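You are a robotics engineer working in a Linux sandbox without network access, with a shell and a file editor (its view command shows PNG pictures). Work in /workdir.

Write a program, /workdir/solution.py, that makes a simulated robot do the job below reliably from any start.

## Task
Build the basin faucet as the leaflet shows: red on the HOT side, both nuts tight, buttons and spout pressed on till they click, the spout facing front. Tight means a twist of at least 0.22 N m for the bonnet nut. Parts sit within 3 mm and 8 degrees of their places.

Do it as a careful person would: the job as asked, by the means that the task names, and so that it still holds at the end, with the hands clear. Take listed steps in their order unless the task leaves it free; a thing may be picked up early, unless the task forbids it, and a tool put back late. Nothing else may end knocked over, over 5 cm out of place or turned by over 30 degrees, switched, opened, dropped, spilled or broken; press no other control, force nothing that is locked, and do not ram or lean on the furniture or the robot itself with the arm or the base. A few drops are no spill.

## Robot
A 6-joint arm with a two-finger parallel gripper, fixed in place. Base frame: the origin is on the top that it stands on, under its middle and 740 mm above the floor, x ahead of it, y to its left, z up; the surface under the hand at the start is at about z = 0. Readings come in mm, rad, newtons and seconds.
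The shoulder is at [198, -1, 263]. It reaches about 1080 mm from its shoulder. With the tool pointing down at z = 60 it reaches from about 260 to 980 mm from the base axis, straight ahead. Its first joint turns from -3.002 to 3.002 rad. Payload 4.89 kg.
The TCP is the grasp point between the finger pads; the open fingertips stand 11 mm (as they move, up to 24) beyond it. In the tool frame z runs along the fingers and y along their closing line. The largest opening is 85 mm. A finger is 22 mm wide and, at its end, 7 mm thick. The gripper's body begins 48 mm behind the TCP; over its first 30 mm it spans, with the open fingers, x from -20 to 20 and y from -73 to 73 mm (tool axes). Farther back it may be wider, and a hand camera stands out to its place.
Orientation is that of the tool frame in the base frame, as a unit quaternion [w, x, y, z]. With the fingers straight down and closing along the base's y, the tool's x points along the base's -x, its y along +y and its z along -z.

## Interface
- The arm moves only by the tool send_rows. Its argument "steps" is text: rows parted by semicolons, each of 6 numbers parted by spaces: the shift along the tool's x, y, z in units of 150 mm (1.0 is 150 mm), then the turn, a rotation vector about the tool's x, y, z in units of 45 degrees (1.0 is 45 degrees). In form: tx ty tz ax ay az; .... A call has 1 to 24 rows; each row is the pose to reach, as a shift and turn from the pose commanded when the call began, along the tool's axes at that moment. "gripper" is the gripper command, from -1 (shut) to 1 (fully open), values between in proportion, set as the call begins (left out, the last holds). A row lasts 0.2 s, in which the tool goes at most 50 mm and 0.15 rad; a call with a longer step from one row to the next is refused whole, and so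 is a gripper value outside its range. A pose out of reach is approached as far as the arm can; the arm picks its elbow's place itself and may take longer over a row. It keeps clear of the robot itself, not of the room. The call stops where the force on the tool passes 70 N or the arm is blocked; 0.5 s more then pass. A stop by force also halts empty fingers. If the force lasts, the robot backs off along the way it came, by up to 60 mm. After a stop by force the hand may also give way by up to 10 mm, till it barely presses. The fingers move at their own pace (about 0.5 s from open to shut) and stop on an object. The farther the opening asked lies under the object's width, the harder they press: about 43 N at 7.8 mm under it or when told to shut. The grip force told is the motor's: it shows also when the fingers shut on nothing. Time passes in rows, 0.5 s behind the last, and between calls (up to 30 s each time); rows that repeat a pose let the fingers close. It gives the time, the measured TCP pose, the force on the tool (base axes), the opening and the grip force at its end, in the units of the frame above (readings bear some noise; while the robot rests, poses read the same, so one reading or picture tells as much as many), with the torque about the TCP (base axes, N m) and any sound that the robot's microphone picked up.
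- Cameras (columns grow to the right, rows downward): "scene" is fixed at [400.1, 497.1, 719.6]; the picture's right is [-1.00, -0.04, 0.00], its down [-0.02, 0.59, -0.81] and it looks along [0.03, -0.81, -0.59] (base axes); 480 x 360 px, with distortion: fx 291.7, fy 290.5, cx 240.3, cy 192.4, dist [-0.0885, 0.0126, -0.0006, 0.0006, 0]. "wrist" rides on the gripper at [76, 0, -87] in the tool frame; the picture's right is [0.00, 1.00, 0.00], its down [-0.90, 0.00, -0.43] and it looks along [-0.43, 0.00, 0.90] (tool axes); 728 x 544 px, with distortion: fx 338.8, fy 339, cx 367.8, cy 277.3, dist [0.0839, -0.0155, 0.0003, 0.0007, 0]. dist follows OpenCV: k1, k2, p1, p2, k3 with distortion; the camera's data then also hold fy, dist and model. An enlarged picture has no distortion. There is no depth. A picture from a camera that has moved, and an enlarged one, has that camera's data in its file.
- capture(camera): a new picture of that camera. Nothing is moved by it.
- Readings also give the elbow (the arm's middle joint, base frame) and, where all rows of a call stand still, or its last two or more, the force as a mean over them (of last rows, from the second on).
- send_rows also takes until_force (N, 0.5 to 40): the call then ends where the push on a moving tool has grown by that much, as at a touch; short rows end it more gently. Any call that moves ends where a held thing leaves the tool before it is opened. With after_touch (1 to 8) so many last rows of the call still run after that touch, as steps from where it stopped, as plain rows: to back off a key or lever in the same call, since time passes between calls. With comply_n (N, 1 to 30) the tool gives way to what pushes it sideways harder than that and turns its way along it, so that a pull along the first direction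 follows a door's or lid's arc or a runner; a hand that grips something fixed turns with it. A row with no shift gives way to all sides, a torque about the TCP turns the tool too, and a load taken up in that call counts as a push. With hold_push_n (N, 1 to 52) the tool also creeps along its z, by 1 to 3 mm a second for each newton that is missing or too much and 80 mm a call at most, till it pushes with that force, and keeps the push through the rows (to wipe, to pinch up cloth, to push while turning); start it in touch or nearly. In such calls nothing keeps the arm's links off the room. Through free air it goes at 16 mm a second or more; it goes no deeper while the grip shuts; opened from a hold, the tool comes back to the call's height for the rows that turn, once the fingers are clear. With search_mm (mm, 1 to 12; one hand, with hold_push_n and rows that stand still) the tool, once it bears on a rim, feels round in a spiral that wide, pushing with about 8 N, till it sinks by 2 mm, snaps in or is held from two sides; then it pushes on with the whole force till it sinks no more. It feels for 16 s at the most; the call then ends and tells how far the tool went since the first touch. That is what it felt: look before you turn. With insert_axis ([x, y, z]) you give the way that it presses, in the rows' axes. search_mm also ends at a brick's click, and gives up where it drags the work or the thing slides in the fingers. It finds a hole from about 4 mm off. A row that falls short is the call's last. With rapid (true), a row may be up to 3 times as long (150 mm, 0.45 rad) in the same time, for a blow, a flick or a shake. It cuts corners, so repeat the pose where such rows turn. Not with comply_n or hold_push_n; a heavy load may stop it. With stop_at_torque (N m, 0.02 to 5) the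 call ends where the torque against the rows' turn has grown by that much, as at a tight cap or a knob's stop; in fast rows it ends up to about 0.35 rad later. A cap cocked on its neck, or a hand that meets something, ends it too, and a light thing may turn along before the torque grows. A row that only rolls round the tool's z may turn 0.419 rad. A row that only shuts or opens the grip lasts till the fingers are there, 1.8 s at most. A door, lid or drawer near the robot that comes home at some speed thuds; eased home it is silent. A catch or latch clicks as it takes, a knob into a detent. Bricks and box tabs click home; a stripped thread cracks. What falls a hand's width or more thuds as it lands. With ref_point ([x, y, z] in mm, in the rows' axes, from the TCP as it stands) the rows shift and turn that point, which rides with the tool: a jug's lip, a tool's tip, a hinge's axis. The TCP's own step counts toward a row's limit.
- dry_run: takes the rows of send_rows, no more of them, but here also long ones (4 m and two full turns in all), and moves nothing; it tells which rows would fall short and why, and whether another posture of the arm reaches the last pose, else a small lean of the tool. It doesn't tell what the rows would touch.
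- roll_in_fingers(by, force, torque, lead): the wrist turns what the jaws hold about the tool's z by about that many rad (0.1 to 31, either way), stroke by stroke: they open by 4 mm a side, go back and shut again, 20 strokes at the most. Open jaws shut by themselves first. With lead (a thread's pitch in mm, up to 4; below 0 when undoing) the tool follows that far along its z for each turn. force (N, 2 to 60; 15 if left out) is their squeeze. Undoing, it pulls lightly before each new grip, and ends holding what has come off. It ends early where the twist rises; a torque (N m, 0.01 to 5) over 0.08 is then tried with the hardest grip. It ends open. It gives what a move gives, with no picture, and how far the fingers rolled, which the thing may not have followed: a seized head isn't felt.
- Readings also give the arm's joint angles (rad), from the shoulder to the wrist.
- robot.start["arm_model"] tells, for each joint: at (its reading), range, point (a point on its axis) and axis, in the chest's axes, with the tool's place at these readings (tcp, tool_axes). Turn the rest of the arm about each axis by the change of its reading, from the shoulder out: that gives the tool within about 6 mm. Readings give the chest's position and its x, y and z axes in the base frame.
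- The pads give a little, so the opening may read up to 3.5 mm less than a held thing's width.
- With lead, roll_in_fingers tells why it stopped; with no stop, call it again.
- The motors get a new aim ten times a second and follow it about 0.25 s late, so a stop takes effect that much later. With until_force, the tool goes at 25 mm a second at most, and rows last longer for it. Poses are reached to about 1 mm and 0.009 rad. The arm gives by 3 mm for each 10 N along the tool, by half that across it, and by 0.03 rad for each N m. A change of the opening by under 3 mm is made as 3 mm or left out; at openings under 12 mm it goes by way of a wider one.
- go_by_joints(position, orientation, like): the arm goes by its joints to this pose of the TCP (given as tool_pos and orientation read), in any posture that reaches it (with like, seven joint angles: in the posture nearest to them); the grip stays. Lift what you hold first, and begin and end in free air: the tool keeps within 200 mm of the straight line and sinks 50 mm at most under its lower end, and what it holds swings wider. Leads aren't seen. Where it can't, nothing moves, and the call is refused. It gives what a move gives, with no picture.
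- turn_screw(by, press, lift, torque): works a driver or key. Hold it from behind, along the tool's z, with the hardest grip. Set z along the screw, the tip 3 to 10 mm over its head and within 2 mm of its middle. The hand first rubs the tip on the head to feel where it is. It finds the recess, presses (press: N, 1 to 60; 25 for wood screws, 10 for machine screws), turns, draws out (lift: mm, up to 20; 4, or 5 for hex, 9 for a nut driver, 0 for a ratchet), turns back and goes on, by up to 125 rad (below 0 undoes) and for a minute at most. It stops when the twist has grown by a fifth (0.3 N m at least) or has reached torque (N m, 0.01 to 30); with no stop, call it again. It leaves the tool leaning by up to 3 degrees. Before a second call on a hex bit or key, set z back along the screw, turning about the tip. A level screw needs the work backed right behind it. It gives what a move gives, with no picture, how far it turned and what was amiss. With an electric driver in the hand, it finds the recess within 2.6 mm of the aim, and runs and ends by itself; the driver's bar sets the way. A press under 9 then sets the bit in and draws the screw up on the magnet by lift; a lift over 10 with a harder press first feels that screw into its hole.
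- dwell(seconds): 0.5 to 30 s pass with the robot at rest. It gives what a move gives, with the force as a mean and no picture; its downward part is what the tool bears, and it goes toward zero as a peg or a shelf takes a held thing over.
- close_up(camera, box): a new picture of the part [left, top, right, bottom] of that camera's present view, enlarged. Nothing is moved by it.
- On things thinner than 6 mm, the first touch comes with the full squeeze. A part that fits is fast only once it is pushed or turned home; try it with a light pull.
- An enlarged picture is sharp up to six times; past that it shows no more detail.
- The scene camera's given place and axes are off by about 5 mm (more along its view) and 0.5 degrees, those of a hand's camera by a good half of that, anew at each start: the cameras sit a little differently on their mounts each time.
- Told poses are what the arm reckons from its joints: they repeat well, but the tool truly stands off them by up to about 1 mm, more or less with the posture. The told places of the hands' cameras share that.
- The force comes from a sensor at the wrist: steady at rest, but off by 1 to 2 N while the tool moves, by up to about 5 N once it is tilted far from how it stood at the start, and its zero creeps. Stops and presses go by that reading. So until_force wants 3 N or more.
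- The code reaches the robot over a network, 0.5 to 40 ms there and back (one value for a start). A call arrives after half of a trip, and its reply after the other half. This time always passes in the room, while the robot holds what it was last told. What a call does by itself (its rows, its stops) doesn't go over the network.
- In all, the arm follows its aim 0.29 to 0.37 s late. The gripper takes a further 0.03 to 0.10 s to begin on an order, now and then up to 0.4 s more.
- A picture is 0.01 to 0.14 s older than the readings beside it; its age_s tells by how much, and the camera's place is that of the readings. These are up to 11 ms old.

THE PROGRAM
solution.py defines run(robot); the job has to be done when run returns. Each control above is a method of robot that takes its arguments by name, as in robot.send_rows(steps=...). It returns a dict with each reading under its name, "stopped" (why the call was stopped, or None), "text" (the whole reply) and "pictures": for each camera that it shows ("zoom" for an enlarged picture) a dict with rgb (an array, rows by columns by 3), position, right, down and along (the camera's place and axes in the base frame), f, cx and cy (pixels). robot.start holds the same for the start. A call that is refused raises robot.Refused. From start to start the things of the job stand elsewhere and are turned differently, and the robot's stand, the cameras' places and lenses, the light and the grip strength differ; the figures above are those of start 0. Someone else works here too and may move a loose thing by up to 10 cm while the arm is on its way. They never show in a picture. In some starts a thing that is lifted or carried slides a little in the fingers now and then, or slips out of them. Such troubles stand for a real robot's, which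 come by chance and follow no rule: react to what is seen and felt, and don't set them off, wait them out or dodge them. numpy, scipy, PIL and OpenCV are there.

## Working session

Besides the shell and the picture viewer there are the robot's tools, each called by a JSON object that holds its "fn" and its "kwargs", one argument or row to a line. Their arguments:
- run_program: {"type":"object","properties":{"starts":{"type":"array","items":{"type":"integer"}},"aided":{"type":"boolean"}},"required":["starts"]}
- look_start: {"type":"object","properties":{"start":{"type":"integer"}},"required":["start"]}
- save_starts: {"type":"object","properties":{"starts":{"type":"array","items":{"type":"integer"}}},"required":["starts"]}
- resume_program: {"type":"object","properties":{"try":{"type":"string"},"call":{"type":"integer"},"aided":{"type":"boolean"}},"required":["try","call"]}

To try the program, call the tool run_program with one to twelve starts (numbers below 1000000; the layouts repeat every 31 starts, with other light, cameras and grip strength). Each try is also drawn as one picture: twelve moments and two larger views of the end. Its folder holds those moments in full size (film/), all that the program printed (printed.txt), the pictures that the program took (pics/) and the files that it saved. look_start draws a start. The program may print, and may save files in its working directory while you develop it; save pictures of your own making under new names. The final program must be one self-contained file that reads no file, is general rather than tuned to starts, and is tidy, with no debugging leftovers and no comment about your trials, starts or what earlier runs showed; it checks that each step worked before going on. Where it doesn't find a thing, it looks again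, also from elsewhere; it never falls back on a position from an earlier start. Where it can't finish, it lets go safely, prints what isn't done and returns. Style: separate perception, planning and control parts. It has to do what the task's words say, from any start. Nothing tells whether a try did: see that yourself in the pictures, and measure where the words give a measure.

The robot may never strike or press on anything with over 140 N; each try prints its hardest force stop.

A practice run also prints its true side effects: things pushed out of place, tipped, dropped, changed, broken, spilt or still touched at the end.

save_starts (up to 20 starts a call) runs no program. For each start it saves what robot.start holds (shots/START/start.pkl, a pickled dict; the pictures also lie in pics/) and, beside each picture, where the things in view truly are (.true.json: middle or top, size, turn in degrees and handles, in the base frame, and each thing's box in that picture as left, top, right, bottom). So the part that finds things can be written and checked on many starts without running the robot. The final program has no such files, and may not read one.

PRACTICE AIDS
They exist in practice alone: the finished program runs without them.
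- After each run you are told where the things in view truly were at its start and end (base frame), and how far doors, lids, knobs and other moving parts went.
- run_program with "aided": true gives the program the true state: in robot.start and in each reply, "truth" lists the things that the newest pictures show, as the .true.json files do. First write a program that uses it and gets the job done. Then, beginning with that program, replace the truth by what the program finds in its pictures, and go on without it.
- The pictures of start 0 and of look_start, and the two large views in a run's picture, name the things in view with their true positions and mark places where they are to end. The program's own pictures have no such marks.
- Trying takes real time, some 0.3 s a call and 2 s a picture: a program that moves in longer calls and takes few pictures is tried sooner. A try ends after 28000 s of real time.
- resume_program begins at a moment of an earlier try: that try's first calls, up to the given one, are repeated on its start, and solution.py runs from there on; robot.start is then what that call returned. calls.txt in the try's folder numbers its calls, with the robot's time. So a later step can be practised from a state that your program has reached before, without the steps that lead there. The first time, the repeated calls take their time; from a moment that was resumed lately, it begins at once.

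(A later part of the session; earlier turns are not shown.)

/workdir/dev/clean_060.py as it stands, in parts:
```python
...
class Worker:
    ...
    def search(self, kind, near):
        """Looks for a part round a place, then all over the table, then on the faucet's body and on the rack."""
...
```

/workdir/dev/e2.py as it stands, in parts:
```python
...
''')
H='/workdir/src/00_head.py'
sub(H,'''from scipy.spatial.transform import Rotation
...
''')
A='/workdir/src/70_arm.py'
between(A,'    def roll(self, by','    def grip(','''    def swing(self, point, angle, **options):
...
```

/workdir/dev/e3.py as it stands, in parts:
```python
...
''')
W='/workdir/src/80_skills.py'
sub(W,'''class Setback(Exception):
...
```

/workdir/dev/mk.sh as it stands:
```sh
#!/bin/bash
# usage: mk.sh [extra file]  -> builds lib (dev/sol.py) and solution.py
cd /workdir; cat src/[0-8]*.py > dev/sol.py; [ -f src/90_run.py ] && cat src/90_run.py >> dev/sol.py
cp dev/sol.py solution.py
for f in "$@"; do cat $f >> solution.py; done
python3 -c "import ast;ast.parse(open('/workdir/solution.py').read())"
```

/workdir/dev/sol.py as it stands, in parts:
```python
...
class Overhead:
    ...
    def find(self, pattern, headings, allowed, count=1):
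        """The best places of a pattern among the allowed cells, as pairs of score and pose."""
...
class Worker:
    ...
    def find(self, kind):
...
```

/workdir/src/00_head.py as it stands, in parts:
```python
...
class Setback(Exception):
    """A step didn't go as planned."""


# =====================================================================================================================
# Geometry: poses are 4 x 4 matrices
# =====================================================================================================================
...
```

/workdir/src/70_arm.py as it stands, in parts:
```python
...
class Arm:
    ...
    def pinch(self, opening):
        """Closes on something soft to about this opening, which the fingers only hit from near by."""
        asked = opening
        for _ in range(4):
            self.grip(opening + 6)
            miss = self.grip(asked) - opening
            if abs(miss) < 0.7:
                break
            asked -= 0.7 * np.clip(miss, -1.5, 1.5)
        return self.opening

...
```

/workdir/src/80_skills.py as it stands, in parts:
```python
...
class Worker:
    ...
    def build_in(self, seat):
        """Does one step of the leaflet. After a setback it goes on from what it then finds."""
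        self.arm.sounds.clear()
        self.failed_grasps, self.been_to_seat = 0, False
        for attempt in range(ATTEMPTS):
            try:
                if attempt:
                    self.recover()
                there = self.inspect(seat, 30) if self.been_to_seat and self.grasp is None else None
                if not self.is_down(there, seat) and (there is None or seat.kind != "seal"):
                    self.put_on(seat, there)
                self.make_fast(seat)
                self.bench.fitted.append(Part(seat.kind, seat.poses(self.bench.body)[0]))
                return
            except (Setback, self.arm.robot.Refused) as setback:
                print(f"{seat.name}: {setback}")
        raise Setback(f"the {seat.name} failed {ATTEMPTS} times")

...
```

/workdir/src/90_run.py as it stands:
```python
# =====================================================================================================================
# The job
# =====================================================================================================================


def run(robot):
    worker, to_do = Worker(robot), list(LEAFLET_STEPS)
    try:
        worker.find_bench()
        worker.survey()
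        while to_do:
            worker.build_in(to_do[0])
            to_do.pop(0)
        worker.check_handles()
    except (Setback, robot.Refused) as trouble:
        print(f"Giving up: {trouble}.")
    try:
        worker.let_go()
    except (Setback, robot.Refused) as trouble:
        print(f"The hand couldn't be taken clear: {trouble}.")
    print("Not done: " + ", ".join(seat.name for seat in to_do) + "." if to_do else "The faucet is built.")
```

```bash
cd /workdir; for s in 215 217 219; do echo == $s; awk '/build_in blue button/{f=1} f{print} /build_in spout seal/{f=0}' runs/062_start$s/trace.txt | grep -E "fit_in_hand|fit_slipped|pinch|check_load|bring|build_in|truth" | cut -c1-150 | head -24; done; for s in 217 219 215; do echo == $s; awk '{printf "%s:%s%s ", $1, ($4=="send_rows"?"s":($4=="close_up"?"Z":($4=="capture"?"W":"d"))), ($4=="capture"?"@"$2:"")}' runs/061_start$s/calls.txt | tr ' ' '\n' | tail -n 215 | head -n 165 | sed -E 's/^[0-9]+:s$/s/; s/^[0-9]+:d$/d/' | tr '\n' ' '; echo; done
```

```text
== 215
[344 596s] build_in blue button on the COLD side -> None (4.4s)
[346 601s]    truth [('t seal', (-479.1, -28.1), 0.0, 0, 60.0)]
[347 601s]    truth [('t seal', (-479.1, -28.1), 0.0, 0, 60.0)]
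[349 604s]    truth [('t seal', (-479.1, -28.1), 0.0, 0, 60.0)]
[351 608s]    truth [('t seal', (-479.1, -28.1), 0.0, 0, 60.0)]
[354 612s]    truth [('t seal', (-479.1, -28.1), 0.0, 0, 60.0)]
[358 618s] pinch <<run_path>.Arm object at 0x7f702fabaf90> 22.80 -> 23.20 
[359 618s]    truth [('t seal', (-479.1, -28.1), 0.0, 0, 60.0)]
[359 618s] fit_in_hand  -> seal@[-478.4  -28.2    1.8] lean0.0 q0.73 
[359 618s] fit_slipped  -> seal@[-480.8  -26.8   -1.9] lean2.8 q0.81 
[359 618s] check_load 3.50 -> True 
[362 626s]    truth [('t seal', (-1.2, -6.5), 142.0, 1, 75.0)]
[362 626s] fit_in_hand  -> seal@[ -0.7  -5.9 144. ] lean0.4 q0.73 
[362 626s] fit_slipped  -> seal@[ -2.9  -4.9 140.7] lean1.9 q0.81 
[362 626s] check_load  -> True 
[363 627s] bring spout seal -> Placing(c0.3 o43 seat1 [ 0. -6. 67.]) 
[368 637s]    truth [('t seal', (0.9, -4.6), 67.0, 31, 68.0)]
[370 642s]    truth [('t seal', (0.9, -4.6), 67.0, 31, 68.0)]
[373 649s]    truth [('t seal', (0.9, -4.6), 67.0, 31, 68.0)]
[375 653s]    truth [('t seal', (0.9, -4.6), 67.0, 31, 68.0)]
[381 670s]    truth [('t seal', (-0.1, -6.6), 50.0, 0, 62.0)]
[381 670s] build_in spout seal -> None (7.6s)
== 217
[376 621s] build_in blue button on the COLD side -> None (4.5s)
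[378 624s]    truth [('t seal', (-167.5, 87.1), 0.0, 0, -136.0)]
[379 624s]    truth [('t seal', (-167.5, 87.1), 0.0, 0, -136.0)]
[381 627s]    truth [('t seal', (-167.5, 87.1), 0.0, 0, -136.0)]
[384 634s]    truth [('t seal', (-167.5, 87.1), 0.0, 0, -136.0)]
[387 641s]    truth [('t seal', (-167.5, 87.1), 0.0, 0, -136.0)]
[391 646s] pinch <<run_path>.Arm object at 0x7fb585e5ef90> 22.80 -> 23.10 
[392 646s]    truth [('t seal', (-168.5, 87.1), 0.0, 0, -136.0)]
[392 646s] fit_in_hand  -> seal@[-169.    86.4   -0.1] lean0.1 q0.81 
[392 646s] fit_slipped  -> seal@[-170.3   88.    -2.9] lean3.0 q0.83 
[392 646s] check_load 3.50 -> True 
[395 653s]    truth [('t seal', (0.5, -4.8), 145.0, 0, -107.0)]
[395 653s] fit_in_hand  -> seal@[ -0.2  -5.7 145. ] lean0.1 q0.82 
[395 653s] fit_slipped  -> seal@[ -2.3  -4.9 141.9] lean1.3 q0.83 
[395 653s] check_load  -> True 
[396 654s] bring spout seal -> Placing(c0.3 o43 seat1 [-0. -6. 67.]) 
[401 664s]    truth [('t seal', (0.5, -5.9), 50.0, 0, -111.0)]
[401 664s] build_in spout seal -> None (5.8s)
== 219
[356 608s] build_in blue button on the COLD side -> None (4.3s)
[358 613s]    truth [('t seal', (-151.3, 130.7), 0.0, 0, -141.0)]
[359 613s]    truth [('t seal', (-151.3, 130.7), 0.0, 0, -141.0)]
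[361 619s]    truth [('t seal', (-151.3, 130.7), 0.0, 0, -141.0)]
[364 626s]    truth [('t seal', (-151.3, 130.7), 0.0, 0, -141.0)]
[367 633s]    truth [('t seal', (-151.3, 130.7), 0.0, 0, -141.0)]
[375 644s] pinch <<run_path>.Arm object at 0x7f1c8c0aef90> 22.80 -> 23.20 
[376 644s]    truth [('t seal', (-151.3, 131.7), 0.0, 0, -139.0)]
[376 644s] fit_in_hand  -> seal@[-150.9  131.9   -0.5] lean0.0 q0.87 
[376 644s] fit_slipped  -> seal@[-151.2  131.9   -0.8] lean0.3 q0.88 
[376 644s] check_load 3.50 -> True 
[379 650s]    truth [('t seal', (-1.2, -7.0), 145.0, 0, -154.0)]
[379 650s] fit_in_hand  -> seal@[ -0.7  -6.3 145.6] lean0.1 q0.76 
[379 650s] fit_slipped  -> seal@[ -3.   -5.8 143.3] lean1.0 q0.83 
[379 650s] check_load  -> True 
[380 652s] bring spout seal -> Placing(c0.3 o43 seat1 [ 0. -6. 67.]) 
[385 662s]    truth [('t seal', (-0.1, -6.1), 50.0, 0, -149.0)]
[385 662s] build_in spout seal -> None (7.5s)
== 217
s s 299:Z s s s s 304:Z s 306:W@518.8 307:Z d s 310:Z s s s 314:Z s s 317:Z s s s s 322:Z s s s s s 328:Z s 330:W@547.8 331:Z s 333:Z s 335:Z d s 338:Z s s s s s s s s s s 349:Z s s 352:Z s s 355:Z s 357:Z s 359:Z s s 362:Z s 364:W@604.3 s 366:W@607.6 s 368:W@610.9 369:Z s 371:Z s 373:Z d s 376:Z s s s s s s 383:Z s s 386:Z s s s s s s s 394:W@652.0 395:Z s 397:Z s 399:Z d s 402:Z s s s s 407:Z s s 410:Z s s 413:Z s 415:Z s s 418:Z s s 421:Z s 423:W@701.1 s 425:W@704.5 426:Z s 428:Z s 430:Z d s 433:Z s s s s 438:Z s s 441:Z s s s s s 447:Z s 449:W@739.2 450:Z s 452:Z s 454:Z d s 457:Z s s s 461:Z 
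== 219
s s s s 278:Z s 280:W@497.8 281:Z d s 284:Z s s 287:W@505.0 s 289:W@508.3 290:Z s 292:Z s 294:Z d s 297:Z s s s 301:Z s s 304:Z s s s s s s s 312:Z s 314:W@548.3 315:Z d s 318:Z s s s 322:Z s s 325:Z s s s s 330:Z s s s s s 336:Z s 338:W@579.6 339:Z s 341:Z s s 344:Z d s 347:Z s s s s s s s s s s 358:Z s s 361:Z s s s s s s s 369:W@632.5 370:Z s 372:Z s 374:Z d s 377:Z s s s s 382:Z s s 385:Z s s 388:Z s 390:Z s s 393:Z s s 396:Z s 398:W@684.7 s 400:W@688.5 401:Z s 403:Z s 405:Z d s 408:Z s s s s s s 415:Z s s 418:Z s s s s s 424:Z s 426:W@727.6 427:Z s 429:Z s 431:Z d s 434:Z s s s 438:Z 
== 215
384:Z d s 387:Z s s s s s s 394:Z s s 397:Z s s 400:Z s 402:Z s s 405:Z s 407:Z s 409:W@695.1 s 411:W@698.5 s 413:W@702.0 s 415:W@704.2 s 417:W@707.5 s 419:W@710.6 s 421:W@713.3 422:Z s 424:Z s 426:Z d s 429:Z s s s s 434:Z s s 437:Z s s 440:Z s 442:Z s 444:Z s s 447:Z s 449:W@765.0 s 451:W@768.5 s 453:W@772.0 s 455:W@774.2 s 457:W@777.5 s 459:W@780.6 s 461:W@783.3 462:Z s 464:Z s 466:Z d s 469:Z s s s s 474:Z s s 477:Z s s s s s s s 485:W@823.7 486:Z s 488:Z s 490:Z d s 493:Z s s s s 498:Z s s 501:Z s s s s s 507:Z s 509:W@860.3 510:Z s 512:Z s 514:Z d s 517:Z s s s 521:Z s s s 525:Z s s s s s s 532:Z s 534:W@925.1 535:Z s 537:Z s 539:Z d s 542:Z s s s 546:Z s s 
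```

```bash
cd /workdir; cat > solution.py <<'EOF'
import cv2, numpy as np
def run(robot):
    s=robot.start
    print(s.get('tool_pos'), s.get('width'), s.get('gripper_force'))
    for k,p in s.get('pictures',{}).items(): cv2.imwrite(f'at_{k}.png', p['rgb'][...,::-1])
    r=robot.capture(camera='wrist'); cv2.imwrite('wide.png', r['pictures']['wrist']['rgb'][...,::-1])
    for src in (s,r): print([(t['name'],t['centre'],t['tilt']) for t in src.get('truth') or [] if 'seal' in t['name']])
EOF
```

```text
(no output)
```

{"fn": "resume_program", "kwargs": {
  "try": "061_start217",
  "call": 352,
  "aided": true
}}

```text
start 217: the program ran to its end; ended at 580 s after 1 calls; force stops 0; side effects: none; picture: runs/063_start217/film.png
truly, at the start (base frame, mm): valve cartridge middle [609.0, -323.0, 38.0], turned 36.0 degrees; trim cover middle [640.0, -164.0, 17.0], turned 74.0 degrees; cross handle middle [332.0, -367.0, 9.0], turned -95.0 degrees; valve cartridge middle [869.0, -200.0, 37.0], turned -72.0 degrees; trim cover middle [438.0, -461.0, 17.0], turned 66.0 degrees; cross handle middle [604.0, -389.0, 9.0], turned 7.0 degrees; spout seal middle [718.0, -347.0, 5.0], turned -136.0 degrees; lift rod middle [872.0, -306.0, 63.0], turned 155.0 degrees; bonnet nut middle [708.0, -75.0, 7.0], turned 42.0 degrees; index button middle [288.0, -469.0, 8.0], turned 112.0 degrees; bonnet nut middle [841.0, -130.0, 7.0], turned -161.0 degrees; index button middle [470.0, -374.0, 8.0], turned 136.0 degrees; swan spout middle [806.0, -321.0, 98.0], turned -25.0 degrees
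truly, at the end (base frame, mm): trim cover middle [602.0, -260.0, 67.0], turned 89.0 degrees; cross handle middle [602.0, -260.0, 93.0], turned -90.0 degrees; trim cover middle [498.0, -261.0, 67.0], turned 80.0 degrees; cross handle middle [498.0, -260.0, 93.0], turned 0.0 degrees; spout seal middle [718.0, -347.0, 5.0], turned -135.0 degrees; lift rod middle [872.0, -306.0, 63.0], turned 155.0 degrees; index button middle [602.0, -260.0, 110.0], turned 156.0 degrees; index button middle [498.0, -260.0, 110.0], turned 166.0 degrees; swan spout middle [806.0, -321.0, 98.0], turned -25.0 degrees; leaflet middle [544.0, -608.0, 133.0], turned 179.0 degrees; valve rack middle [896.0, -317.0, 22.0], turned 155.0 degrees
[550.1, -253.7, 171.2] 24.1 0.1
[('spout seal', [718.0, -347.0, 5.0], 0)]
[('spout seal', [718.0, -347.0, 5.0], 0)]
```

{"fn": "resume_program", "kwargs": {
  "try": "061_start219",
  "call": 385,
  "aided": true
}}

```text
start 219: the program ran to its end; ended at 656 s after 1 calls; force stops 0; side effects: none; picture: runs/064_start219/film.png
truly, at the start (base frame, mm): valve cartridge middle [807.0, -462.0, 37.0], turned 107.0 degrees; trim cover middle [413.0, -365.0, 17.0], turned -43.0 degrees; cross handle middle [483.0, -117.0, 9.0], turned 107.0 degrees; valve cartridge middle [889.0, -398.0, 37.0], turned -178.0 degrees; trim cover middle [581.0, -381.0, 17.0], turned 95.0 degrees; cross handle middle [203.0, -339.0, 9.0], turned 174.0 degrees; spout seal middle [701.0, -391.0, 5.0], turned -141.0 degrees; lift rod middle [814.0, -340.0, 63.0], turned 180.0 degrees; bonnet nut middle [692.0, -139.0, 7.0], turned 178.0 degrees; index button middle [325.0, -324.0, 8.0], turned 162.0 degrees; bonnet nut middle [785.0, -265.0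, 7.0], turned -166.0 degrees; index button middle [262.0, -293.0, 8.0], turned 175.0 degrees; swan spout middle [760.0, -382.0, 98.0], turned 0.0 degrees
truly, at the end (base frame, mm): trim cover middle [602.0, -260.0, 67.0], turned -13.0 degrees; cross handle middle [602.0, -260.0, 93.0], turned 90.0 degrees; trim cover middle [499.0, -260.0, 67.0], turned 110.0 degrees; cross handle middle [498.0, -260.0, 93.0], turned -180.0 degrees; spout seal middle [692.0, -55.0, 5.0], turned -29.0 degrees; lift rod middle [814.0, -340.0, 63.0], turned 180.0 degrees; index button middle [602.0, -260.0, 110.0], turned -153.0 degrees; index button middle [498.0, -260.0, 110.0], turned -155.0 degrees; swan spout middle [760.0, -382.0, 98.0], turned 0.0 degrees; valve rack middle [840.0, -340.0, 22.0], turned 180.0 degrees; leaflet middle [485.0, -592.0, 133.0], turned -176.0 degrees
[551.1, -254.5, 171.8] 22.8 0.1
[('spout seal', [692.0, -55.0, 5.0], 180)]
[('spout seal', [692.0, -55.0, 5.0], 180)]
```

```bash
cd /workdir; cp dev/clean_060.py solution.py; ls -d runs/06[3-9]*; ls runs/063* runs/064*
```

```text
runs/063_start217
runs/064_start219
runs/063_start217:
at_zoom.png
calls.txt
film
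film.png
pics
printed.txt
solution.py
wide.png

runs/064_start219:
at_zoom.png
calls.txt
film
film.png
pics
printed.txt
solution.py
wide.png
```

```bash
cd /workdir; md5sum solution.py dev/clean_060.py; python3 - <<'EOF'
import glob,re
rows=[]
for f in sorted(glob.glob('runs/0[3-6]*/trace.txt')):
    L=open(f).read().split('\n')
    for i,l in enumerate(L):
        m=re.search(r'pinch .* 22.80 -> ([\d.]+)',l)
        if not m: continue
        seq=[]; j=i-1
        while j>0 and ' send 1 ' in L[j] and len(seq)<8:
            g=re.search(r"'gripper': (-?[\d.]+).* w ([\d.]+) g (-?[\d.]+)",L[j])
            if not g: break
            seq.append((round((float(g[1])+1)*42.5,1),float(g[2]),float(g[3]))); j-=1
        out='?'
        for l2 in L[i+1:i+60]:
            if 'SETBACK' in l2: out='LOST '+l2.split('SETBACK')[1][:60]; break
            if 'INJECT' in l2: out='inj'; break
            if 'bring' in l2: out='ok' if 'seat1' in l2 else 'slid'; break
        rows.append((float(m[1]),f.split('/')[1],seq[::-1],out))
import collections
print(len(rows), collections.Counter(len(r[2])//2 for r in rows))
for lo,hi in((0,22.1),(22.1,22.5),(22.5,23),(23,23.5),(23.5,24),(24,30)):
    rs=[r for r in rows if lo<=r[0]<hi]; print(lo,hi,len(rs),dict(collections.Counter(r[3][:4] for r in rs)))
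for r in rows:
    if len(r[2])>=6 or r[3].startswith('LOST'): print(r[1],r[0],' '.join(f'{a}>{b}({c})' if k%2 else f'[{b}]' for k,(a,b,c) in enumerate(r[2])),r[3])
EOF
```

```text
c5eefb1b25fedd34cb8ef6f1826e191c  solution.py
c5eefb1b25fedd34cb8ef6f1826e191c  dev/clean_060.py
125 Counter({1: 87, 3: 21, 2: 11, 4: 6})
0 22.1 1 {'ok': 1}
22.1 22.5 6 {'ok': 5, 'inj': 1}
22.5 23 43 {'slid': 6, 'ok': 32, 'inj': 2, 'LOST': 3}
23 23.5 66 {'ok': 52, 'slid': 9, 'inj': 4, 'LOST': 1}
23.5 24 9 {'ok': 7, 'inj': 1, 'slid': 1}
24 30 0 {}
030_start1 23.0 [29.1] 23.0>21.8(3.0) [29.1] 23.4>23.7(1.2) [28.5] 23.0>23.0(1.1) ok
031_start77 23.2 [29.2] 23.0>21.2(3.4) [29.2] 23.8>24.4(0.7) [29.2] 23.0>23.6(1.1) [28.4] 22.1>23.2(0.9) ok
039_start98 23.1 [29.2] 23.0>21.6(2.6) [28.3] 23.8>23.9(1.4) [28.8] 23.0>23.1(0.4) ok
044_start140 23.2 [29.1] 23.0>21.7(3.7) [28.5] 23.4>23.6(1.0) [28.8] 23.0>23.2(1.6) ok
044_start142 23.1 [29.2] 23.0>21.6(2.9) [28.4] 23.8>24.0(1.1) [28.7] 23.0>23.1(1.2) ok
044_start144 23.2 [29.1] 23.0>21.6(2.8) [28.3] 23.8>24.1(1.0) [28.8] 22.5>23.2(1.4) ok
044_start145 23.1 [29.1] 23.0>21.6(4.2) [28.5] 23.8>23.7(0.7) [28.8] 23.0>23.1(1.8) ok
045_start142 23.1 [29.2] 23.0>21.6(2.8) [28.4] 23.8>24.0(1.3) [28.7] 23.0>23.1(0.9) ok
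045_start143 23.2 [29.1] 23.0>21.6(2.4) [28.4] 23.8>24.0(0.7) [28.8] 23.0>23.2(1.3) ok
045_start146 23.2 [29.1] 23.0>21.6(3.2) [28.5] 23.8>24.0(1.2) [28.8] 23.0>23.2(1.7) ok
045_start147 22.8 [29.1] 23.0>23.7(1.1) [28.5] 22.1>21.3(2.9) [29.1] 23.4>23.7(1.5) [28.5] 22.5>22.8(1.4) ok
046_start153 22.9 [28.8] 23.0>22.9(0.5) LOST  the seal slipped out of the fingers
046_start153 22.9 [29.2] 23.0>22.9(2.0) LOST  the seal slipped out of the fingers
049_start164 22.4 [29.3] 23.0>21.3(3.1) [29.3] 23.8>24.3(0.6) [29.3] 23.0>22.4(2.3) ok
050_start152 23.1 [29.1] 23.0>23.7(1.1) [28.5] 22.1>23.1(1.2) LOST  the seal slipped out of the fingers
050_start165 22.8 [29.2] 23.0>21.2(2.5) [29.2] 23.8>24.4(0.6) [29.2] 23.0>22.8(1.3) ok
050_start169 22.8 [29.3] 23.0>22.8(1.0) LOST  the seal slipped out of the fingers
051_start178 23.7 [29.3] 23.0>23.7(0.7) [28.4] 22.1>21.1(4.1) [28.8] 23.4>23.9(0.9) [28.8] 22.5>23.7(1.0) ok
051_start181 21.6 [29.1] 23.0>21.9(2.9) [28.8] 23.4>24.0(1.1) [29.1] 22.5>23.7(0.8) [29.1] 22.1>21.6(3.1) ok
052_start188 23.2 [29.2] 23.0>21.6(1.8) [28.4] 23.8>23.9(1.2) [28.8] 23.0>23.2(1.4) ok
052_start190 22.9 [29.2] 23.0>21.1(2.9) [29.2] 23.8>24.4(0.8) [29.2] 23.0>23.7(1.3) [28.5] 22.1>22.9(1.0) ok
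052_start192 23.0 [29.2] 23.0>22.0(3.0) [28.8] 23.4>23.8(0.1) [28.4] 22.5>23.0(1.9) ok
052_start193 22.4 [29.3] 23.0>21.7(3.4) [29.3] 23.4>23.6(0.8) [28.3] 23.0>22.4(2.4) ok
052_start195 22.9 [29.2] 23.0>21.6(2.5) [29.2] 23.8>23.6(0.7) [28.4] 23.0>23.9(1.1) [28.8] 22.1>22.9(2.2) slid
052_start195 22.9 [29.2] 23.0>21.2(2.5) [29.2] 23.8>24.5(0.3) [28.4] 23.0>22.9(1.1) ok
059_start151 22.7 [29.2] 23.0>21.9(1.9) [28.9] 23.4>24.3(0.8) [29.2] 22.5>22.7(1.7) ok
059_start152 23.1 [29.1] 23.0>23.7(0.7) [28.5] 22.1>21.3(3.3) [28.8] 23.4>23.1(1.4) ok
059_start154 23.2 [29.2] 23.0>21.6(3.4) [28.4] 23.8>24.0(1.3) [28.8] 23.0>23.2(0.1) ok
059_start155 22.9 [29.2] 23.0>21.1(2.7) [29.2] 23.8>24.4(0.9) [28.5] 23.0>22.9(1.4) ok
059_start157 22.8 [29.2] 23.0>21.2(2.2) [29.2] 23.8>24.4(1.3) [29.2] 23.0>22.8(1.3) ok
062_start219 23.2 [29.2] 23.0>21.6(3.5) [28.8] 23.8>24.0(1.0) [28.8] 23.0>23.2(1.5) ok
```

```bash
cd /workdir; python3 - <<'EOF'
import glob,re,collections
C=collections.defaultdict(collections.Counter); ev=[]
for f in sorted(glob.glob('runs/0[3-6]*/trace.txt')):
    T=open(f).read()
    if 'INJECT' in T or 'The faucet is built' not in open(f.replace('trace','printed')).read(): continue
    kind=None; L=T.split('\n')
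    for i,l in enumerate(L):
        m=re.search(r'fit_in_hand  -> ([a-z ]+)@',l)
        if m: kind=m[1].split()[-1]
        if 'check_load 3.50' in l: C[kind]['taken']+=1
        if 'check_load  -> False' in l:
            C[kind]['slid']+=1
            if kind=='seal': ev.append((f.split('/')[1],[x[x.find(']')+1:][:75] for x in L[i-3:i]]))
        if 'SETBACK' in l and ('left the tool' in l or 'slipped out' in l): C[kind]['lost']+=1
for k,c in C.items(): print(k,dict(c), f"slid {c['slid']/c['taken']:.1%} lost {c['lost']/c['taken']:.1%}")
for e in ev: print(e[0],'|'.join(e[1]))
EOF
```

```text
cartridge {'taken': 153, 'slid': 4, 'lost': 2} slid 2.6% lost 1.3%
nut {'taken': 138, 'slid': 1, 'lost': 4} slid 0.7% lost 2.9%
cover {'taken': 149, 'slid': 6, 'lost': 6} slid 4.0% lost 4.0%
handle {'taken': 149, 'lost': 2, 'slid': 2} slid 1.3% lost 1.3%
button {'taken': 135, 'lost': 1, 'slid': 2} slid 1.5% lost 0.7%
seal {'taken': 81, 'slid': 10, 'lost': 4} slid 12.3% lost 4.9%
spout {'taken': 66} slid 0.0% lost 0.0%
rod {'taken': 72, 'slid': 1} slid 1.4% lost 0.0%
031_start66     truth [('t seal', (-2.1, -6.1), 143.0, 0, 31.0)]| fit_in_hand  -> seal@[  0.5  -6.2 145.6] lean0.1 q0.63 | fit_slipped  -> seal@[ -3.   -5.7 140.4] lean1.2 q0.93 
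031_start66  check_load 3.50 -> True | fit_in_hand  -> seal@[  0.9  -6.1 144.4] lean0.2 q0.07 | fit_slipped  -> seal@[ -0.2  -9.7 132.2] lean0.9 q0.11 
031_start66     truth [('t seal', (-1.1, -6.1), 141.0, 180, 89.0)]| fit_in_hand  -> seal@[  2.2  -5.7 144.3] lean0.1 q0.56 | fit_slipped  -> seal@[ -1.8  -5.2 138.3] lean1.2 q0.91 
031_start66  check_load 3.50 -> True | fit_in_hand  -> seal@[ -1.1  -5.6 145.4] lean0.3 q0.08 | fit_slipped  -> seal@[  0.8  -6.3 136.5] lean8.5 q0.11 
031_start76  check_load 3.50 -> True | fit_in_hand  -> seal@[ -1.6  -5.8 145.4] lean0.2 q0.06 | fit_slipped  -> seal@[  0.2 -10.2 136. ] lean8.5 q0.16 
031_start76  check_load 3.50 -> True | fit_in_hand  -> seal@[ -1.   -5.4 144.9] lean0.3 q0.06 | fit_slipped  -> seal@[  1.4  -9.6 136.1] lean5.9 q0.15 
046_start159  check_load 3.50 -> True | fit_in_hand  -> seal@[  0.8  -6.7 144.9] lean0.3 q0.68 | fit_slipped  -> seal@[ -2.4  -5.3 139.7] lean1.7 q0.94 
050_start152     truth [('t seal', (0.7, -6.7), 142.0, 1, -176.0)]| fit_in_hand  -> seal@[ -0.6  -6.3 145.2] lean0.3 q0.65 | fit_slipped  -> seal@[  2.6  -4.7 140.2] lean1.8 q0.91 
051_start184     truth [('t seal', (0.8, -6.5), 142.0, 0, 30.0)]| fit_in_hand  -> seal@[  1.9  -6.5 145.6] lean0.2 q0.61 | fit_slipped  -> seal@[ -1.7  -6.9 140.2] lean1.6 q0.89 
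052_start195     truth [('t seal', (0.4, -5.1), 140.0, 0, -30.0)]| fit_in_hand  -> seal@[ -1.8  -5.7 144.4] lean0.1 q0.48 | fit_slipped  -> seal@[  2.6  -3.9 138. ] lean1.3 q0.77 
```

```bash
cd /workdir; python3 - <<'EOF'
def sub(path, old, new, n=1):
    s=open(path).read(); assert s.count(old)==n,(path,old,s.count(old)); open(path,'w').write(s.replace(old,new))
sub('src/70_arm.py',"""        asked = opening
        for _ in range(4):""","""        asked = opening
        for _ in range(8):""")
sub('src/00_head.py','''    """A step didn't go as planned."""
''','''    """A step didn't go as planned."""


SETBACKS = (Setback, ValueError, cv2.error)  # the last two come from fits to pictures that show too little
''')
sub('src/80_skills.py',"except (Setback, self.arm.robot.Refused) as setback:","except (*SETBACKS, self.arm.robot.Refused) as setback:")
sub('src/90_run.py',"except (Setback, robot.Refused) as trouble:","except (*SETBACKS, robot.Refused) as trouble:",2)
EOF
dev/mk.sh; python3 dev/unused.py; diff dev/clean_060.py solution.py; md5sum solution.py
```

```text
unused: []
outline {'eye'}
find {'row'}
long: 0 120
17a18,20
> SETBACKS = (Setback, ValueError, cv2.error)  # the last two come from fits to pictures that show too little
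> 
> 
1930c1933
<         for _ in range(4):
---
>         for _ in range(8):
2518c2521
<             except (Setback, self.arm.robot.Refused) as setback:
---
>             except (*SETBACKS, self.arm.robot.Refused) as setback:
2562c2565
<     except (Setback, robot.Refused) as trouble:
---
>     except (*SETBACKS, robot.Refused) as trouble:
2566c2569
<     except (Setback, robot.Refused) as trouble:
---
>     except (*SETBACKS, robot.Refused) as trouble:
b5828c53378307f4d59924a1cd0d9e38  solution.py
```

{"fn": "run_program", "kwargs": {
  "starts": [224,225,226,227,228,229,230,231,232,233,234,235]
}}

```text
start 224: the program ran to its end; ended at 778 s after 429 calls; force stops 0; side effects: none; picture: runs/065_start224/film.png
truly, at the start (base frame, mm): valve cartridge middle [813.0, -169.0, 37.0], turned -164.0 degrees; trim cover middle [518.0, -86.0, 17.0], turned 45.0 degrees; cross handle middle [253.0, -316.0, 9.0], turned -171.0 degrees; valve cartridge middle [835.0, -439.0, 37.0], turned -3.0 degrees; trim cover middle [343.0, -266.0, 17.0], turned 129.0 degrees; cross handle middle [278.0, -141.0, 9.0], turned -83.0 degrees; spout seal middle [881.0, 14.0, 5.0], turned 174.0 degrees; lift rod middle [725.0, -292.0, 63.0], turned 156.0 degrees; bonnet nut middle [689.0, -26.0, 7.0], turned -7.0 degrees; index button middle [420.0, -276.0, 8.0], turned 106.0 degrees; bonnet nut middle [731.0, -109.0, 7.0], turned -131.0 degrees; index button middle [478.0, -250.0, 8.0], turned -161.0 degrees; swan spout middle [659.0, -308.0, 98.0], turned -24.0 degrees; leaflet middle [526.0, -504.0, 133.0], turned 179.0 degrees; valve rack middle [749.0, -302.0, 22.0], turned 156.0 degrees
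truly, at the end (base frame, mm): trim cover middle [498.0, -159.0, 67.0], turned 15.0 degrees; cross handle middle [602.0, -160.0, 93.0], turned -90.0 degrees; trim cover middle [602.0, -160.0, 67.0], turned 129.0 degrees; cross handle middle [498.0, -160.0, 93.0], turned -90.0 degrees; spout seal middle [550.0, -154.0, 55.0], turned -121.0 degrees; lift rod middle [552.0, -179.0, 87.0], turned 45.0 degrees; index button middle [602.0, -160.0, 110.0], turned 136.0 degrees; index button middle [498.0, -160.0, 110.0], turned -146.0 degrees; swan spout middle [550.0, -115.0, 137.0], turned -180.0 degrees; leaflet middle [526.0, -504.0, 133.0], turned 179.0 degrees; valve rack middle [749.0, -302.0, 22.0], turned 156.0 degrees
The faucet is built.

start 225: the program ran to its end; ended at 1172 s after 622 calls; force stops 0; side effects: none; picture: runs/065_start225/film.png
truly, at the start (base frame, mm): valve cartridge middle [766.0, -272.0, 37.0], turned 109.0 degrees; trim cover middle [493.0, -368.0, 17.0], turned -147.0 degrees; cross handle middle [270.0, -317.0, 9.0], turned 70.0 degrees; valve cartridge middle [686.0, -245.0, 37.0], turned 114.0 degrees; trim cover middle [283.0, -150.0, 17.0], turned 168.0 degrees; spout seal middle [951.0, -238.0, 5.0], turned 52.0 degrees; lift rod middle [714.0, -340.0, 63.0], turned 180.0 degrees; bonnet nut middle [557.0, -96.0, 7.0], turned -153.0 degrees; index button middle [183.0, -327.0, 8.0], turned 169.0 degrees; bonnet nut middle [621.0, -113.0, 7.0], turned -159.0 degrees; index button middle [373.0, -432.0, 8.0], turned 64.0 degrees; swan spout middle [660.0, -382.0, 98.0], turned 0.0 degrees; leaflet middle [534.0, -591.0, 133.0], turned -179.0 degrees
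truly, at the end (base frame, mm): trim cover middle [502.0, -260.0, 67.0], turned -148.0 degrees; cross handle middle [502.0, -260.0, 93.0], turned 88.0 degrees; trim cover middle [398.0, -261.0, 67.0], turned 150.0 degrees; cross handle middle [398.0, -261.0, 93.0], turned -90.0 degrees; lift rod middle [452.0, -278.0, 87.0], turned 135.0 degrees; index button middle [502.0, -260.0, 110.0], turned -146.0 degrees; index button middle [398.0, -260.0, 110.0], turned 65.0 degrees; swan spout middle [449.0, -215.0, 137.0], turned -179.0 degrees; leaflet middle [534.0, -591.0, 133.0], turned -179.0 degrees
spout seal: the seal isn't down on its seat
spout seal: there was no room to take the seal
The faucet is built.

start 226: the program ran to its end; ended at 855 s after 492 calls; force stops 0; side effects: none; picture: runs/065_start226/film.png
truly, at the start (base frame, mm): valve cartridge middle [761.0, -66.0, 37.0], turned -137.0 degrees; trim cover middle [280.0, -342.0, 17.0], turned -18.0 degrees; cross handle middle [560.0, -439.0, 9.0], turned -152.0 degrees; valve cartridge middle [820.0, -133.0, 37.0], turned 100.0 degrees; trim cover middle [456.0, -368.0, 17.0], turned -22.0 degrees; cross handle middle [289.0, -451.0, 9.0], turned -175.0 degrees; spout seal middle [609.0, -130.0, 5.0], turned 43.0 degrees; lift rod middle [794.0, -372.0, 63.0], turned 163.0 degrees; bonnet nut middle [737.0, -242.0, 7.0], turned 177.0 degrees; index button middle [355.0, -273.0, 8.0], turned -98.0 degrees; bonnet nut middle [840.0, -202.0, 7.0], turned 173.0 degrees; index button middle [378.0, -416.0, 8.0], turned 158.0 degrees; swan spout middle [731.0, -396.0, 98.0], turned -17.0 degrees
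truly, at the end (base frame, mm): trim cover middle [603.0, -260.0, 67.0], turned 12.0 degrees; cross handle middle [602.0, -260.0, 93.0], turned -90.0 degrees; trim cover middle [498.0, -261.0, 67.0], turned -8.0 degrees; cross handle middle [498.0, -260.0, 93.0], turned 180.0 degrees; spout seal middle [550.0, -254.0, 55.0], turned 97.0 degrees; lift rod middle [548.0, -278.0, 87.0], turned -76.0 degrees; index button middle [602.0, -260.0, 110.0], turned -68.0 degrees; index button middle [498.0, -260.0, 110.0], turned -172.0 degrees; swan spout middle [550.0, -215.0, 137.0], turned 180.0 degrees; leaflet middle [582.0, -607.0, 133.0], turned -179.0 degrees
The faucet is built.

start 227: the program ran to its end; ended at 1102 s after 586 calls; force stops 0; side effects: none; picture: runs/065_start227/film.png
truly, at the start (base frame, mm): valve cartridge middle [871.0, -124.0, 37.0], turned 95.0 degrees; trim cover middle [507.0, -422.0, 17.0], turned 76.0 degrees; cross handle middle [116.0, -282.0, 9.0], turned -60.0 degrees; valve cartridge middle [756.0, -91.0, 37.0], turned -156.0 degrees; trim cover middle [252.0, -297.0, 17.0], turned 20.0 degrees; cross handle middle [360.0, -232.0, 9.0], turned -8.0 degrees; lift rod middle [766.0, -326.0, 63.0], turned 166.0 degrees; bonnet nut middle [655.0, -131.0, 7.0], turned -148.0 degrees; index button middle [192.0, -269.0, 8.0], turned 71.0 degrees; bonnet nut middle [832.0, -210.0, 7.0], turned 177.0 degrees; index button middle [421.0, -410.0, 8.0], turned -128.0 degrees; swan spout middle [704.0, -353.0, 98.0], turned -14.0 degrees
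truly, at the end (base frame, mm): trim cover middle [602.0, -260.0, 67.0], turned 105.0 degrees; cross handle middle [498.0, -260.0, 93.0], turned 0.0 degrees; trim cover middle [498.0, -260.0, 67.0], turned 58.0 degrees; cross handle middle [602.0, -261.0, 93.0], turned 0.0 degrees; spout seal middle [550.0, -254.0, 55.0], turned -65.0 degrees; lift rod middle [552.0, -278.0, 87.0], turned 148.0 degrees; index button middle [602.0, -260.0, 110.0], turned 132.0 degrees; index button middle [498.0, -260.0, 110.0], turned -114.0 degrees; swan spout middle [550.0, -215.0, 137.0], turned -180.0 degrees; leaflet middle [441.0, -604.0, 133.0], turned 178.0 degrees
cover on the HOT side: the arm stopped on its way (stopped in row 5: the held thing left the tool; the commanded pose is now the measured one)
cover on the COLD side: the arm stopped on its way (stopped in row 14: the held thing left the tool; the commanded pose is now the measured one)
The faucet is built.

start 228: the program ran to its end; ended at 1043 s after 576 calls; force stops 0; side effects: none; picture: runs/065_start228/film.png
truly, at the start (base frame, mm): valve cartridge middle [886.0, -199.0, 37.0], turned -108.0 degrees; trim cover middle [638.0, -140.0, 17.0], turned 114.0 degrees; cross handle middle [489.0, -171.0, 9.0], turned 81.0 degrees; valve cartridge middle [686.0, -332.0, 37.0], turned 161.0 degrees; trim cover middle [594.0, -398.0, 17.0], turned 66.0 degrees; cross handle middle [384.0, -147.0, 9.0], turned -44.0 degrees; spout seal middle [740.0, -268.0, 5.0], turned -31.0 degrees; lift rod middle [849.0, -340.0, 63.0], turned 173.0 degrees; bonnet nut middle [724.0, -196.0, 7.0], turned 174.0 degrees; bonnet nut middle [803.0, -242.0, 7.0], turned 139.0 degrees; swan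 spout middle [791.0, -374.0, 98.0], turned -7.0 degrees
truly, at the end (base frame, mm): trim cover middle [602.0, -260.0, 67.0], turned 100.0 degrees; cross handle middle [602.0, -260.0, 93.0], turned 0.0 degrees; trim cover middle [497.0, -260.0, 67.0], turned 77.0 degrees; cross handle middle [498.0, -260.0, 93.0], turned 0.0 degrees; spout seal middle [550.0, -254.0, 55.0], turned -19.0 degrees; lift rod middle [551.0, -278.0, 87.0], turned 135.0 degrees; index button middle [602.0, -260.0, 110.0], turned 149.0 degrees; index button middle [498.0, -260.0, 110.0], turned 108.0 degrees; swan spout middle [550.0, -215.0, 137.0], turned -180.0 degrees; leaflet middle [473.0, -611.0, 133.0], turned 180.0 degrees
blue button on the COLD side: the blue button is no longer where it was
blue button on the COLD side: the arm stopped on its way (stopped in row 10: the held thing left the tool; the commanded pose is now the measured one)
blue button on the COLD side: the blue button is no longer where it was
The faucet is built.

start 229: the program ran to its end; ended at 1118 s after 586 calls; force stops 0; side effects: none; picture: runs/065_start229/film.png
truly, at the start (base frame, mm): valve cartridge middle [449.0, 187.0, 37.0], turned 103.0 degrees; trim cover middle [850.0, -292.0, 17.0], turned -129.0 degrees; cross handle middle [746.0, -340.0, 9.0], turned 32.0 degrees; valve cartridge middle [652.0, -50.0, 37.0], turned 82.0 degrees; trim cover middle [694.0, -165.0, 17.0], turned 86.0 degrees; cross handle middle [833.0, -442.0, 9.0], turned -27.0 degrees; spout seal middle [458.0, -306.0, 5.0], turned 171.0 degrees; lift rod middle [410.0, 57.0, 63.0], turned -35.0 degrees; bonnet nut middle [402.0, -94.0, 7.0], turned -23.0 degrees; index button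 middle [726.0, -261.0, 8.0], turned 88.0 degrees; bonnet nut middle [270.0, -152.0, 7.0], turned -44.0 degrees; index button middle [797.0, -213.0, 8.0], turned -136.0 degrees; swan spout middle [478.0, 60.0, 98.0], turned 145.0 degrees
truly, at the end (base frame, mm): trim cover middle [535.0, -168.0, 67.0], turned -145.0 degrees; cross handle middle [536.0, -169.0, 93.0], turned 45.0 degrees; trim cover middle [610.0, -242.0, 67.0], turned 51.0 degrees; cross handle middle [609.0, -242.0, 93.0], turned -45.0 degrees; lift rod middle [587.0, -193.0, 87.0], turned 0.0 degrees; index button middle [536.0, -169.0, 110.0], turned 87.0 degrees; index button middle [609.0, -242.0, 110.0], turned -151.0 degrees; swan spout middle [541.0, -237.0, 137.0], turned -45.0 degrees; leaflet middle [773.0, 72.0, 133.0], turned -48.0 degrees
cover on the HOT side: the arm stopped on its way (stopped in row 8: the held thing left the tool; the commanded pose is now the measured one)
cover on the COLD side: the cover is no longer where it was
cover on the COLD side: the arm stopped on its way (stopped in row 9: the held thing left the tool; the commanded pose is now the measured one)
cover on the COLD side: there was no room to take the cover
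cover on the COLD side: the cover is no longer where it was
cover on the COLD side: the cover is no longer where it was
The faucet is built.

start 230: the program ran to its end; ended at 876 s after 489 calls; force stops 0; side effects: none; picture: runs/065_start230/film.png
truly, at the start (base frame, mm): valve cartridge middle [537.0, -424.0, 37.0], turned -41.0 degrees; trim cover middle [227.0, -186.0, 17.0], turned -95.0 degrees; cross handle middle [356.0, -416.0, 9.0], turned -105.0 degrees; valve cartridge middle [611.0, -217.0, 37.0], turned -50.0 degrees; trim cover middle [62.0, -274.0, 17.0], turned 149.0 degrees; cross handle middle [38.0, -444.0, 9.0], turned 61.0 degrees; spout seal middle [423.0, -75.0, 5.0], turned 46.0 degrees; bonnet nut middle [539.0, -242.0, 7.0], turned 179.0 degrees; index button middle [145.0, -300.0, 8.0], turned -135.0 degrees; bonnet nut middle [609.0, -146.0, 7.0], turned 45.0 degrees; index button middle [235.0, -350.0, 8.0], turned -57.0 degrees; swan spout middle [488.0, -407.0, 98.0], turned -24.0 degrees
truly, at the end (base frame, mm): trim cover middle [297.0, -260.0, 67.0], turned -79.0 degrees; cross handle middle [298.0, -259.0, 93.0], turned -90.0 degrees; trim cover middle [402.0, -260.0, 67.0], turned -166.0 degrees; cross handle middle [402.0, -260.0, 93.0], turned 90.0 degrees; spout seal middle [350.0, -254.0, 55.0], turned 0.0 degrees; lift rod middle [352.0, -279.0, 87.0], turned 135.0 degrees; index button middle [402.0, -260.0, 110.0], turned -105.0 degrees; index button middle [298.0, -260.0, 110.0], turned -42.0 degrees; swan spout middle [350.0, -215.0, 137.0], turned -180.0 degrees; leaflet middle [326.0, -603.0, 133.0], turned 177.0 degrees
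nut on the COLD side: the nut is no longer where it was
The faucet is built.

start 231: the program ran to its end; ended at 838 s after 465 calls; force stops 0; side effects: none; picture: runs/065_start231/film.png
truly, at the start (base frame, mm): valve cartridge middle [795.0, -262.0, 37.0], turned -176.0 degrees; trim cover middle [386.0, -145.0, 17.0], turned 83.0 degrees; cross handle middle [244.0, -321.0, 9.0], turned 153.0 degrees; valve cartridge middle [959.0, -219.0, 37.0], turned 70.0 degrees; trim cover middle [421.0, -382.0, 17.0], turned 59.0 degrees; cross handle middle [31.0, -301.0, 9.0], turned -100.0 degrees; spout seal middle [705.0, -281.0, 5.0], turned 151.0 degrees; lift rod middle [581.0, -352.0, 63.0], turned -176.0 degrees; bonnet nut middle [644.0, -96.0, 7.0], turned 143.0 degrees; index button middle [201.0, -433.0, 8.0], turned 162.0 degrees; bonnet nut middle [758.0, -177.0, 7.0], turned -178.0 degrees; index button middle [276.0, -436.0, 8.0], turned -56.0 degrees; swan spout middle [530.0, -397.0, 98.0], turned 4.0 degrees; valve rack middle [608.0, -350.0, 22.0], turned -176.0 degrees; leaflet middle [531.0, -581.0, 133.0], turned 176.0 degrees
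truly, at the end (base frame, mm): trim cover middle [398.0, -260.0, 67.0], turned 19.0 degrees; cross handle middle [502.0, -260.0, 93.0], turned -176.0 degrees; trim cover middle [502.0, -260.0, 67.0], turned 74.0 degrees; cross handle middle [398.0, -260.0, 93.0], turned 0.0 degrees; spout seal middle [450.0, -254.0, 55.0], turned -150.0 degrees; lift rod middle [452.0, -278.0, 87.0], turned 166.0 degrees; index button middle [502.0, -260.0, 110.0], turned -154.0 degrees; index button middle [398.0, -260.0, 110.0], turned -41.0 degrees; swan spout middle [450.0, -215.0, 137.0], turned -180.0 degrees; valve rack middle [607.0, -350.0, 22.0], turned -176.0 degrees; leaflet middle [531.0, -581.0, 133.0], turned 176.0 degrees
cover on the COLD side: the cover is no longer where it was
The faucet is built.

start 232: the program ran to its end; ended at 789 s after 436 calls; force stops 0; side effects: none; picture: runs/065_start232/film.png
truly, at the start (base frame, mm): valve cartridge middle [913.0, -272.0, 37.0], turned -147.0 degrees; trim cover middle [44.0, -303.0, 17.0], turned -130.0 degrees; cross handle middle [297.0, -337.0, 9.0], turned 98.0 degrees; valve cartridge middle [563.0, -397.0, 37.0], turned -13.0 degrees; trim cover middle [212.0, -180.0, 17.0], turned -151.0 degrees; cross handle middle [454.0, -385.0, 9.0], turned -136.0 degrees; spout seal middle [679.0, -196.0, 5.0], turned -33.0 degrees; lift rod middle [724.0, -360.0, 63.0], turned -177.0 degrees; bonnet nut middle [521.0, -132.0, 7.0], turned 29.0 degrees; index button middle [182.0, -302.0, 8.0], turned -131.0 degrees; bonnet nut middle [700.0, -116.0, 7.0], turned -176.0 degrees; index button middle [267.0, -404.0, 8.0], turned 60.0 degrees; swan spout middle [673.0, -404.0, 98.0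], turned 3.0 degrees
truly, at the end (base frame, mm): trim cover middle [502.0, -260.0, 67.0], turned -81.0 degrees; cross handle middle [398.0, -260.0, 93.0], turned 90.0 degrees; trim cover middle [398.0, -261.0, 67.0], turned -121.0 degrees; cross handle middle [502.0, -259.0, 93.0], turned -90.0 degrees; lift rod middle [452.0, -279.0, 87.0], turned 125.0 degrees; index button middle [502.0, -260.0, 110.0], turned -82.0 degrees; index button middle [398.0, -260.0, 110.0], turned 91.0 degrees; swan spout middle [450.0, -215.0, 137.0], turned -180.0 degrees; leaflet middle [382.0, -575.0, 133.0], turned 179.0 degrees
blue button on the COLD side: the blue button is no longer where it was
The faucet is built.

start 233: the program ran to its end; ended at 798 s after 439 calls; force stops 0; side effects: none; picture: runs/065_start233/film.png
truly, at the start (base frame, mm): valve cartridge middle [23.0, 838.0, 37.0], turned 56.0 degrees; trim cover middle [264.0, 298.0, 17.0], turned -107.0 degrees; cross handle middle [380.0, 516.0, 9.0], turned -30.0 degrees; valve cartridge middle [193.0, 672.0, 14.0], turned -100.0 degrees; trim cover middle [147.0, 482.0, 17.0], turned -14.0 degrees; cross handle middle [268.0, 378.0, 9.0], turned -1.0 degrees; spout seal middle [351.0, 677.0, 5.0], turned -108.0 degrees; lift rod middle [346.0, 863.0, 63.0], turned -96.0 degrees; bonnet nut middle [175.0, 764.0, 7.0], turned 74.0 degrees; index button middle [449.0, 197.0, 8.0], turned -66.0 degrees; bonnet nut middle [161.0, 827.0, 7.0], turned -104.0 degrees; index button middle [366.0, 343.0, 8.0], turned 118.0 degrees; swan spout middle [382.0, 806.0, 98.0], turned 84.0 degrees; leaflet middle [572.0, 514.0, 133.0], turned -102.0 degrees
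truly, at the end (base frame, mm): trim cover middle [260.0, 498.0, 67.0], turned -77.0 degrees; cross handle middle [260.0, 498.0, 93.0], turned 0.0 degrees; trim cover middle [260.0, 602.0, 67.0], turned -74.0 degrees; cross handle middle [260.0, 603.0, 93.0], turned 0.0 degrees; spout seal middle [254.0, 550.0, 55.0], turned -27.0 degrees; lift rod middle [278.0, 552.0, 87.0], turned -121.0 degrees; index button middle [260.0, 603.0, 110.0], turned 8.0 degrees; index button middle [260.0, 498.0, 110.0], turned 149.0 degrees; swan spout middle [215.0, 550.0, 137.0], turned -90.0 degrees; leaflet middle [572.0, 514.0, 133.0], turned -102.0 degrees
The faucet is built.

start 234: the program ran to its end; ended at 1612 s after 832 calls; force stops 0; side effects: none; picture: runs/065_start234/film.png
truly, at the start (base frame, mm): valve cartridge middle [838.0, -48.0, 37.0], turned 151.0 degrees; trim cover middle [616.0, -140.0, 17.0], turned -38.0 degrees; cross handle middle [377.0, -263.0, 9.0], turned 84.0 degrees; valve cartridge middle [584.0, -356.0, 37.0], turned 52.0 degrees; trim cover middle [326.0, -345.0, 17.0], turned -73.0 degrees; cross handle middle [254.0, -478.0, 9.0], turned -11.0 degrees; spout seal middle [896.0, -157.0, 5.0], turned -165.0 degrees; lift rod middle [792.0, -365.0, 63.0], turned 157.0 degrees; bonnet nut middle [708.0, -106.0, 7.0], turned 163.0 degrees; index button middle [297.0, -414.0, 8.0], turned 174.0 degrees; bonnet nut middle [804.0, -218.0, 7.0], turned -153.0 degrees; index button middle [434.0, -407.0, 8.0], turned -177.0 degrees; swan spout middle [726.0, -382.0, 98.0], turned -23.0 degrees
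truly, at the end (base frame, mm): trim cover middle [602.0, -260.0, 67.0], turned -19.0 degrees; cross handle middle [602.0, -260.0, 93.0], turned 90.0 degrees; trim cover middle [499.0, -260.0, 67.0], turned -56.0 degrees; cross handle middle [498.0, -260.0, 93.0], turned 34.0 degrees; spout seal middle [495.0, -457.0, 12.0], turned -87.0 degrees; lift rod middle [792.0, -365.0, 63.0], turned 157.0 degrees; index button middle [603.0, -260.0, 110.0], turned -141.0 degrees; index button middle [499.0, -260.0, 111.0], turned -130.0 degrees; swan spout middle [726.0, -382.0, 98.0], turned -23.0 degrees; leaflet middle [623.0, -579.0, 133.0], turned -179.0 degrees
red cartridge on the HOT side: the arm stopped on its way (stopped in row 8: the held thing left the tool; the commanded pose is now the measured one)
handle on the COLD side: the handle is no longer where it was
spout seal: the seal slipped out of the fingers
spout seal: there was no room to take the seal
spout seal: there was no room to take the seal
spout seal: there was no room to take the seal
spout seal: there was no room to take the seal
spout seal: there is no room to get at the seal
spout seal: the seal is no longer where it was
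spout seal: the seal is no longer where it was
spout seal: there was no room to take the seal
spout seal: the seal slipped out of the fingers
spout seal: there was no room to take the seal
spout seal: there was no room to take the seal
Giving up: the spout seal failed 12 times.
Not done: spout seal, spout, lift rod.

start 235: the program ran to its end; ended at 730 s after 410 calls; force stops 0; side effects: none; picture: runs/065_start235/film.png
truly, at the start (base frame, mm): valve cartridge middle [430.0, 258.0, 37.0], turned -122.0 degrees; trim cover middle [939.0, -321.0, 17.0], turned 97.0 degrees; cross handle middle [480.0, -286.0, 9.0], turned -107.0 degrees; valve cartridge middle [391.0, -208.0, 37.0], turned 10.0 degrees; trim cover middle [591.0, -474.0, 17.0], turned -16.0 degrees; cross handle middle [632.0, -111.0, 9.0], turned 128.0 degrees; spout seal middle [429.0, -175.0, 5.0], turned 125.0 degrees; lift rod middle [374.0, 56.0, 63.0], turned -60.0 degrees; bonnet nut middle [384.0, -95.0, 7.0], turned -12.0 degrees; index button middle [839.0, -380.0, 8.0], turned -68.0 degrees; bonnet nut middle [328.0, -58.0, 7.0], turned -67.0 degrees; index button middle [715.0, -221.0, 8.0], turned -146.0 degrees; swan spout middle [437.0, 30.0, 98.0], turned 120.0 degrees; valve rack middle [360.0, 78.0, 22.0], turned -60.0 degrees
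truly, at the end (base frame, mm): trim cover middle [536.0, -169.0, 67.0], turned 81.0 degrees; cross handle middle [536.0, -168.0, 93.0], turned -135.0 degrees; trim cover middle [609.0, -243.0, 67.0], turned -1.0 degrees; cross handle middle [610.0, -242.0, 93.0], turned 135.0 degrees; spout seal middle [568.0, -209.0, 55.0], turned 147.0 degrees; lift rod middle [584.0, -191.0, 87.0], turned 0.0 degrees; index button middle [536.0, -168.0, 110.0], turned -69.0 degrees; index button middle [609.0, -242.0, 110.0], turned -160.0 degrees; swan spout middle [541.0, -237.0, 137.0], turned -45.0 degrees; leaflet middle [776.0, 23.0, 133.0], turned -38.0 degrees
The faucet is built.
```

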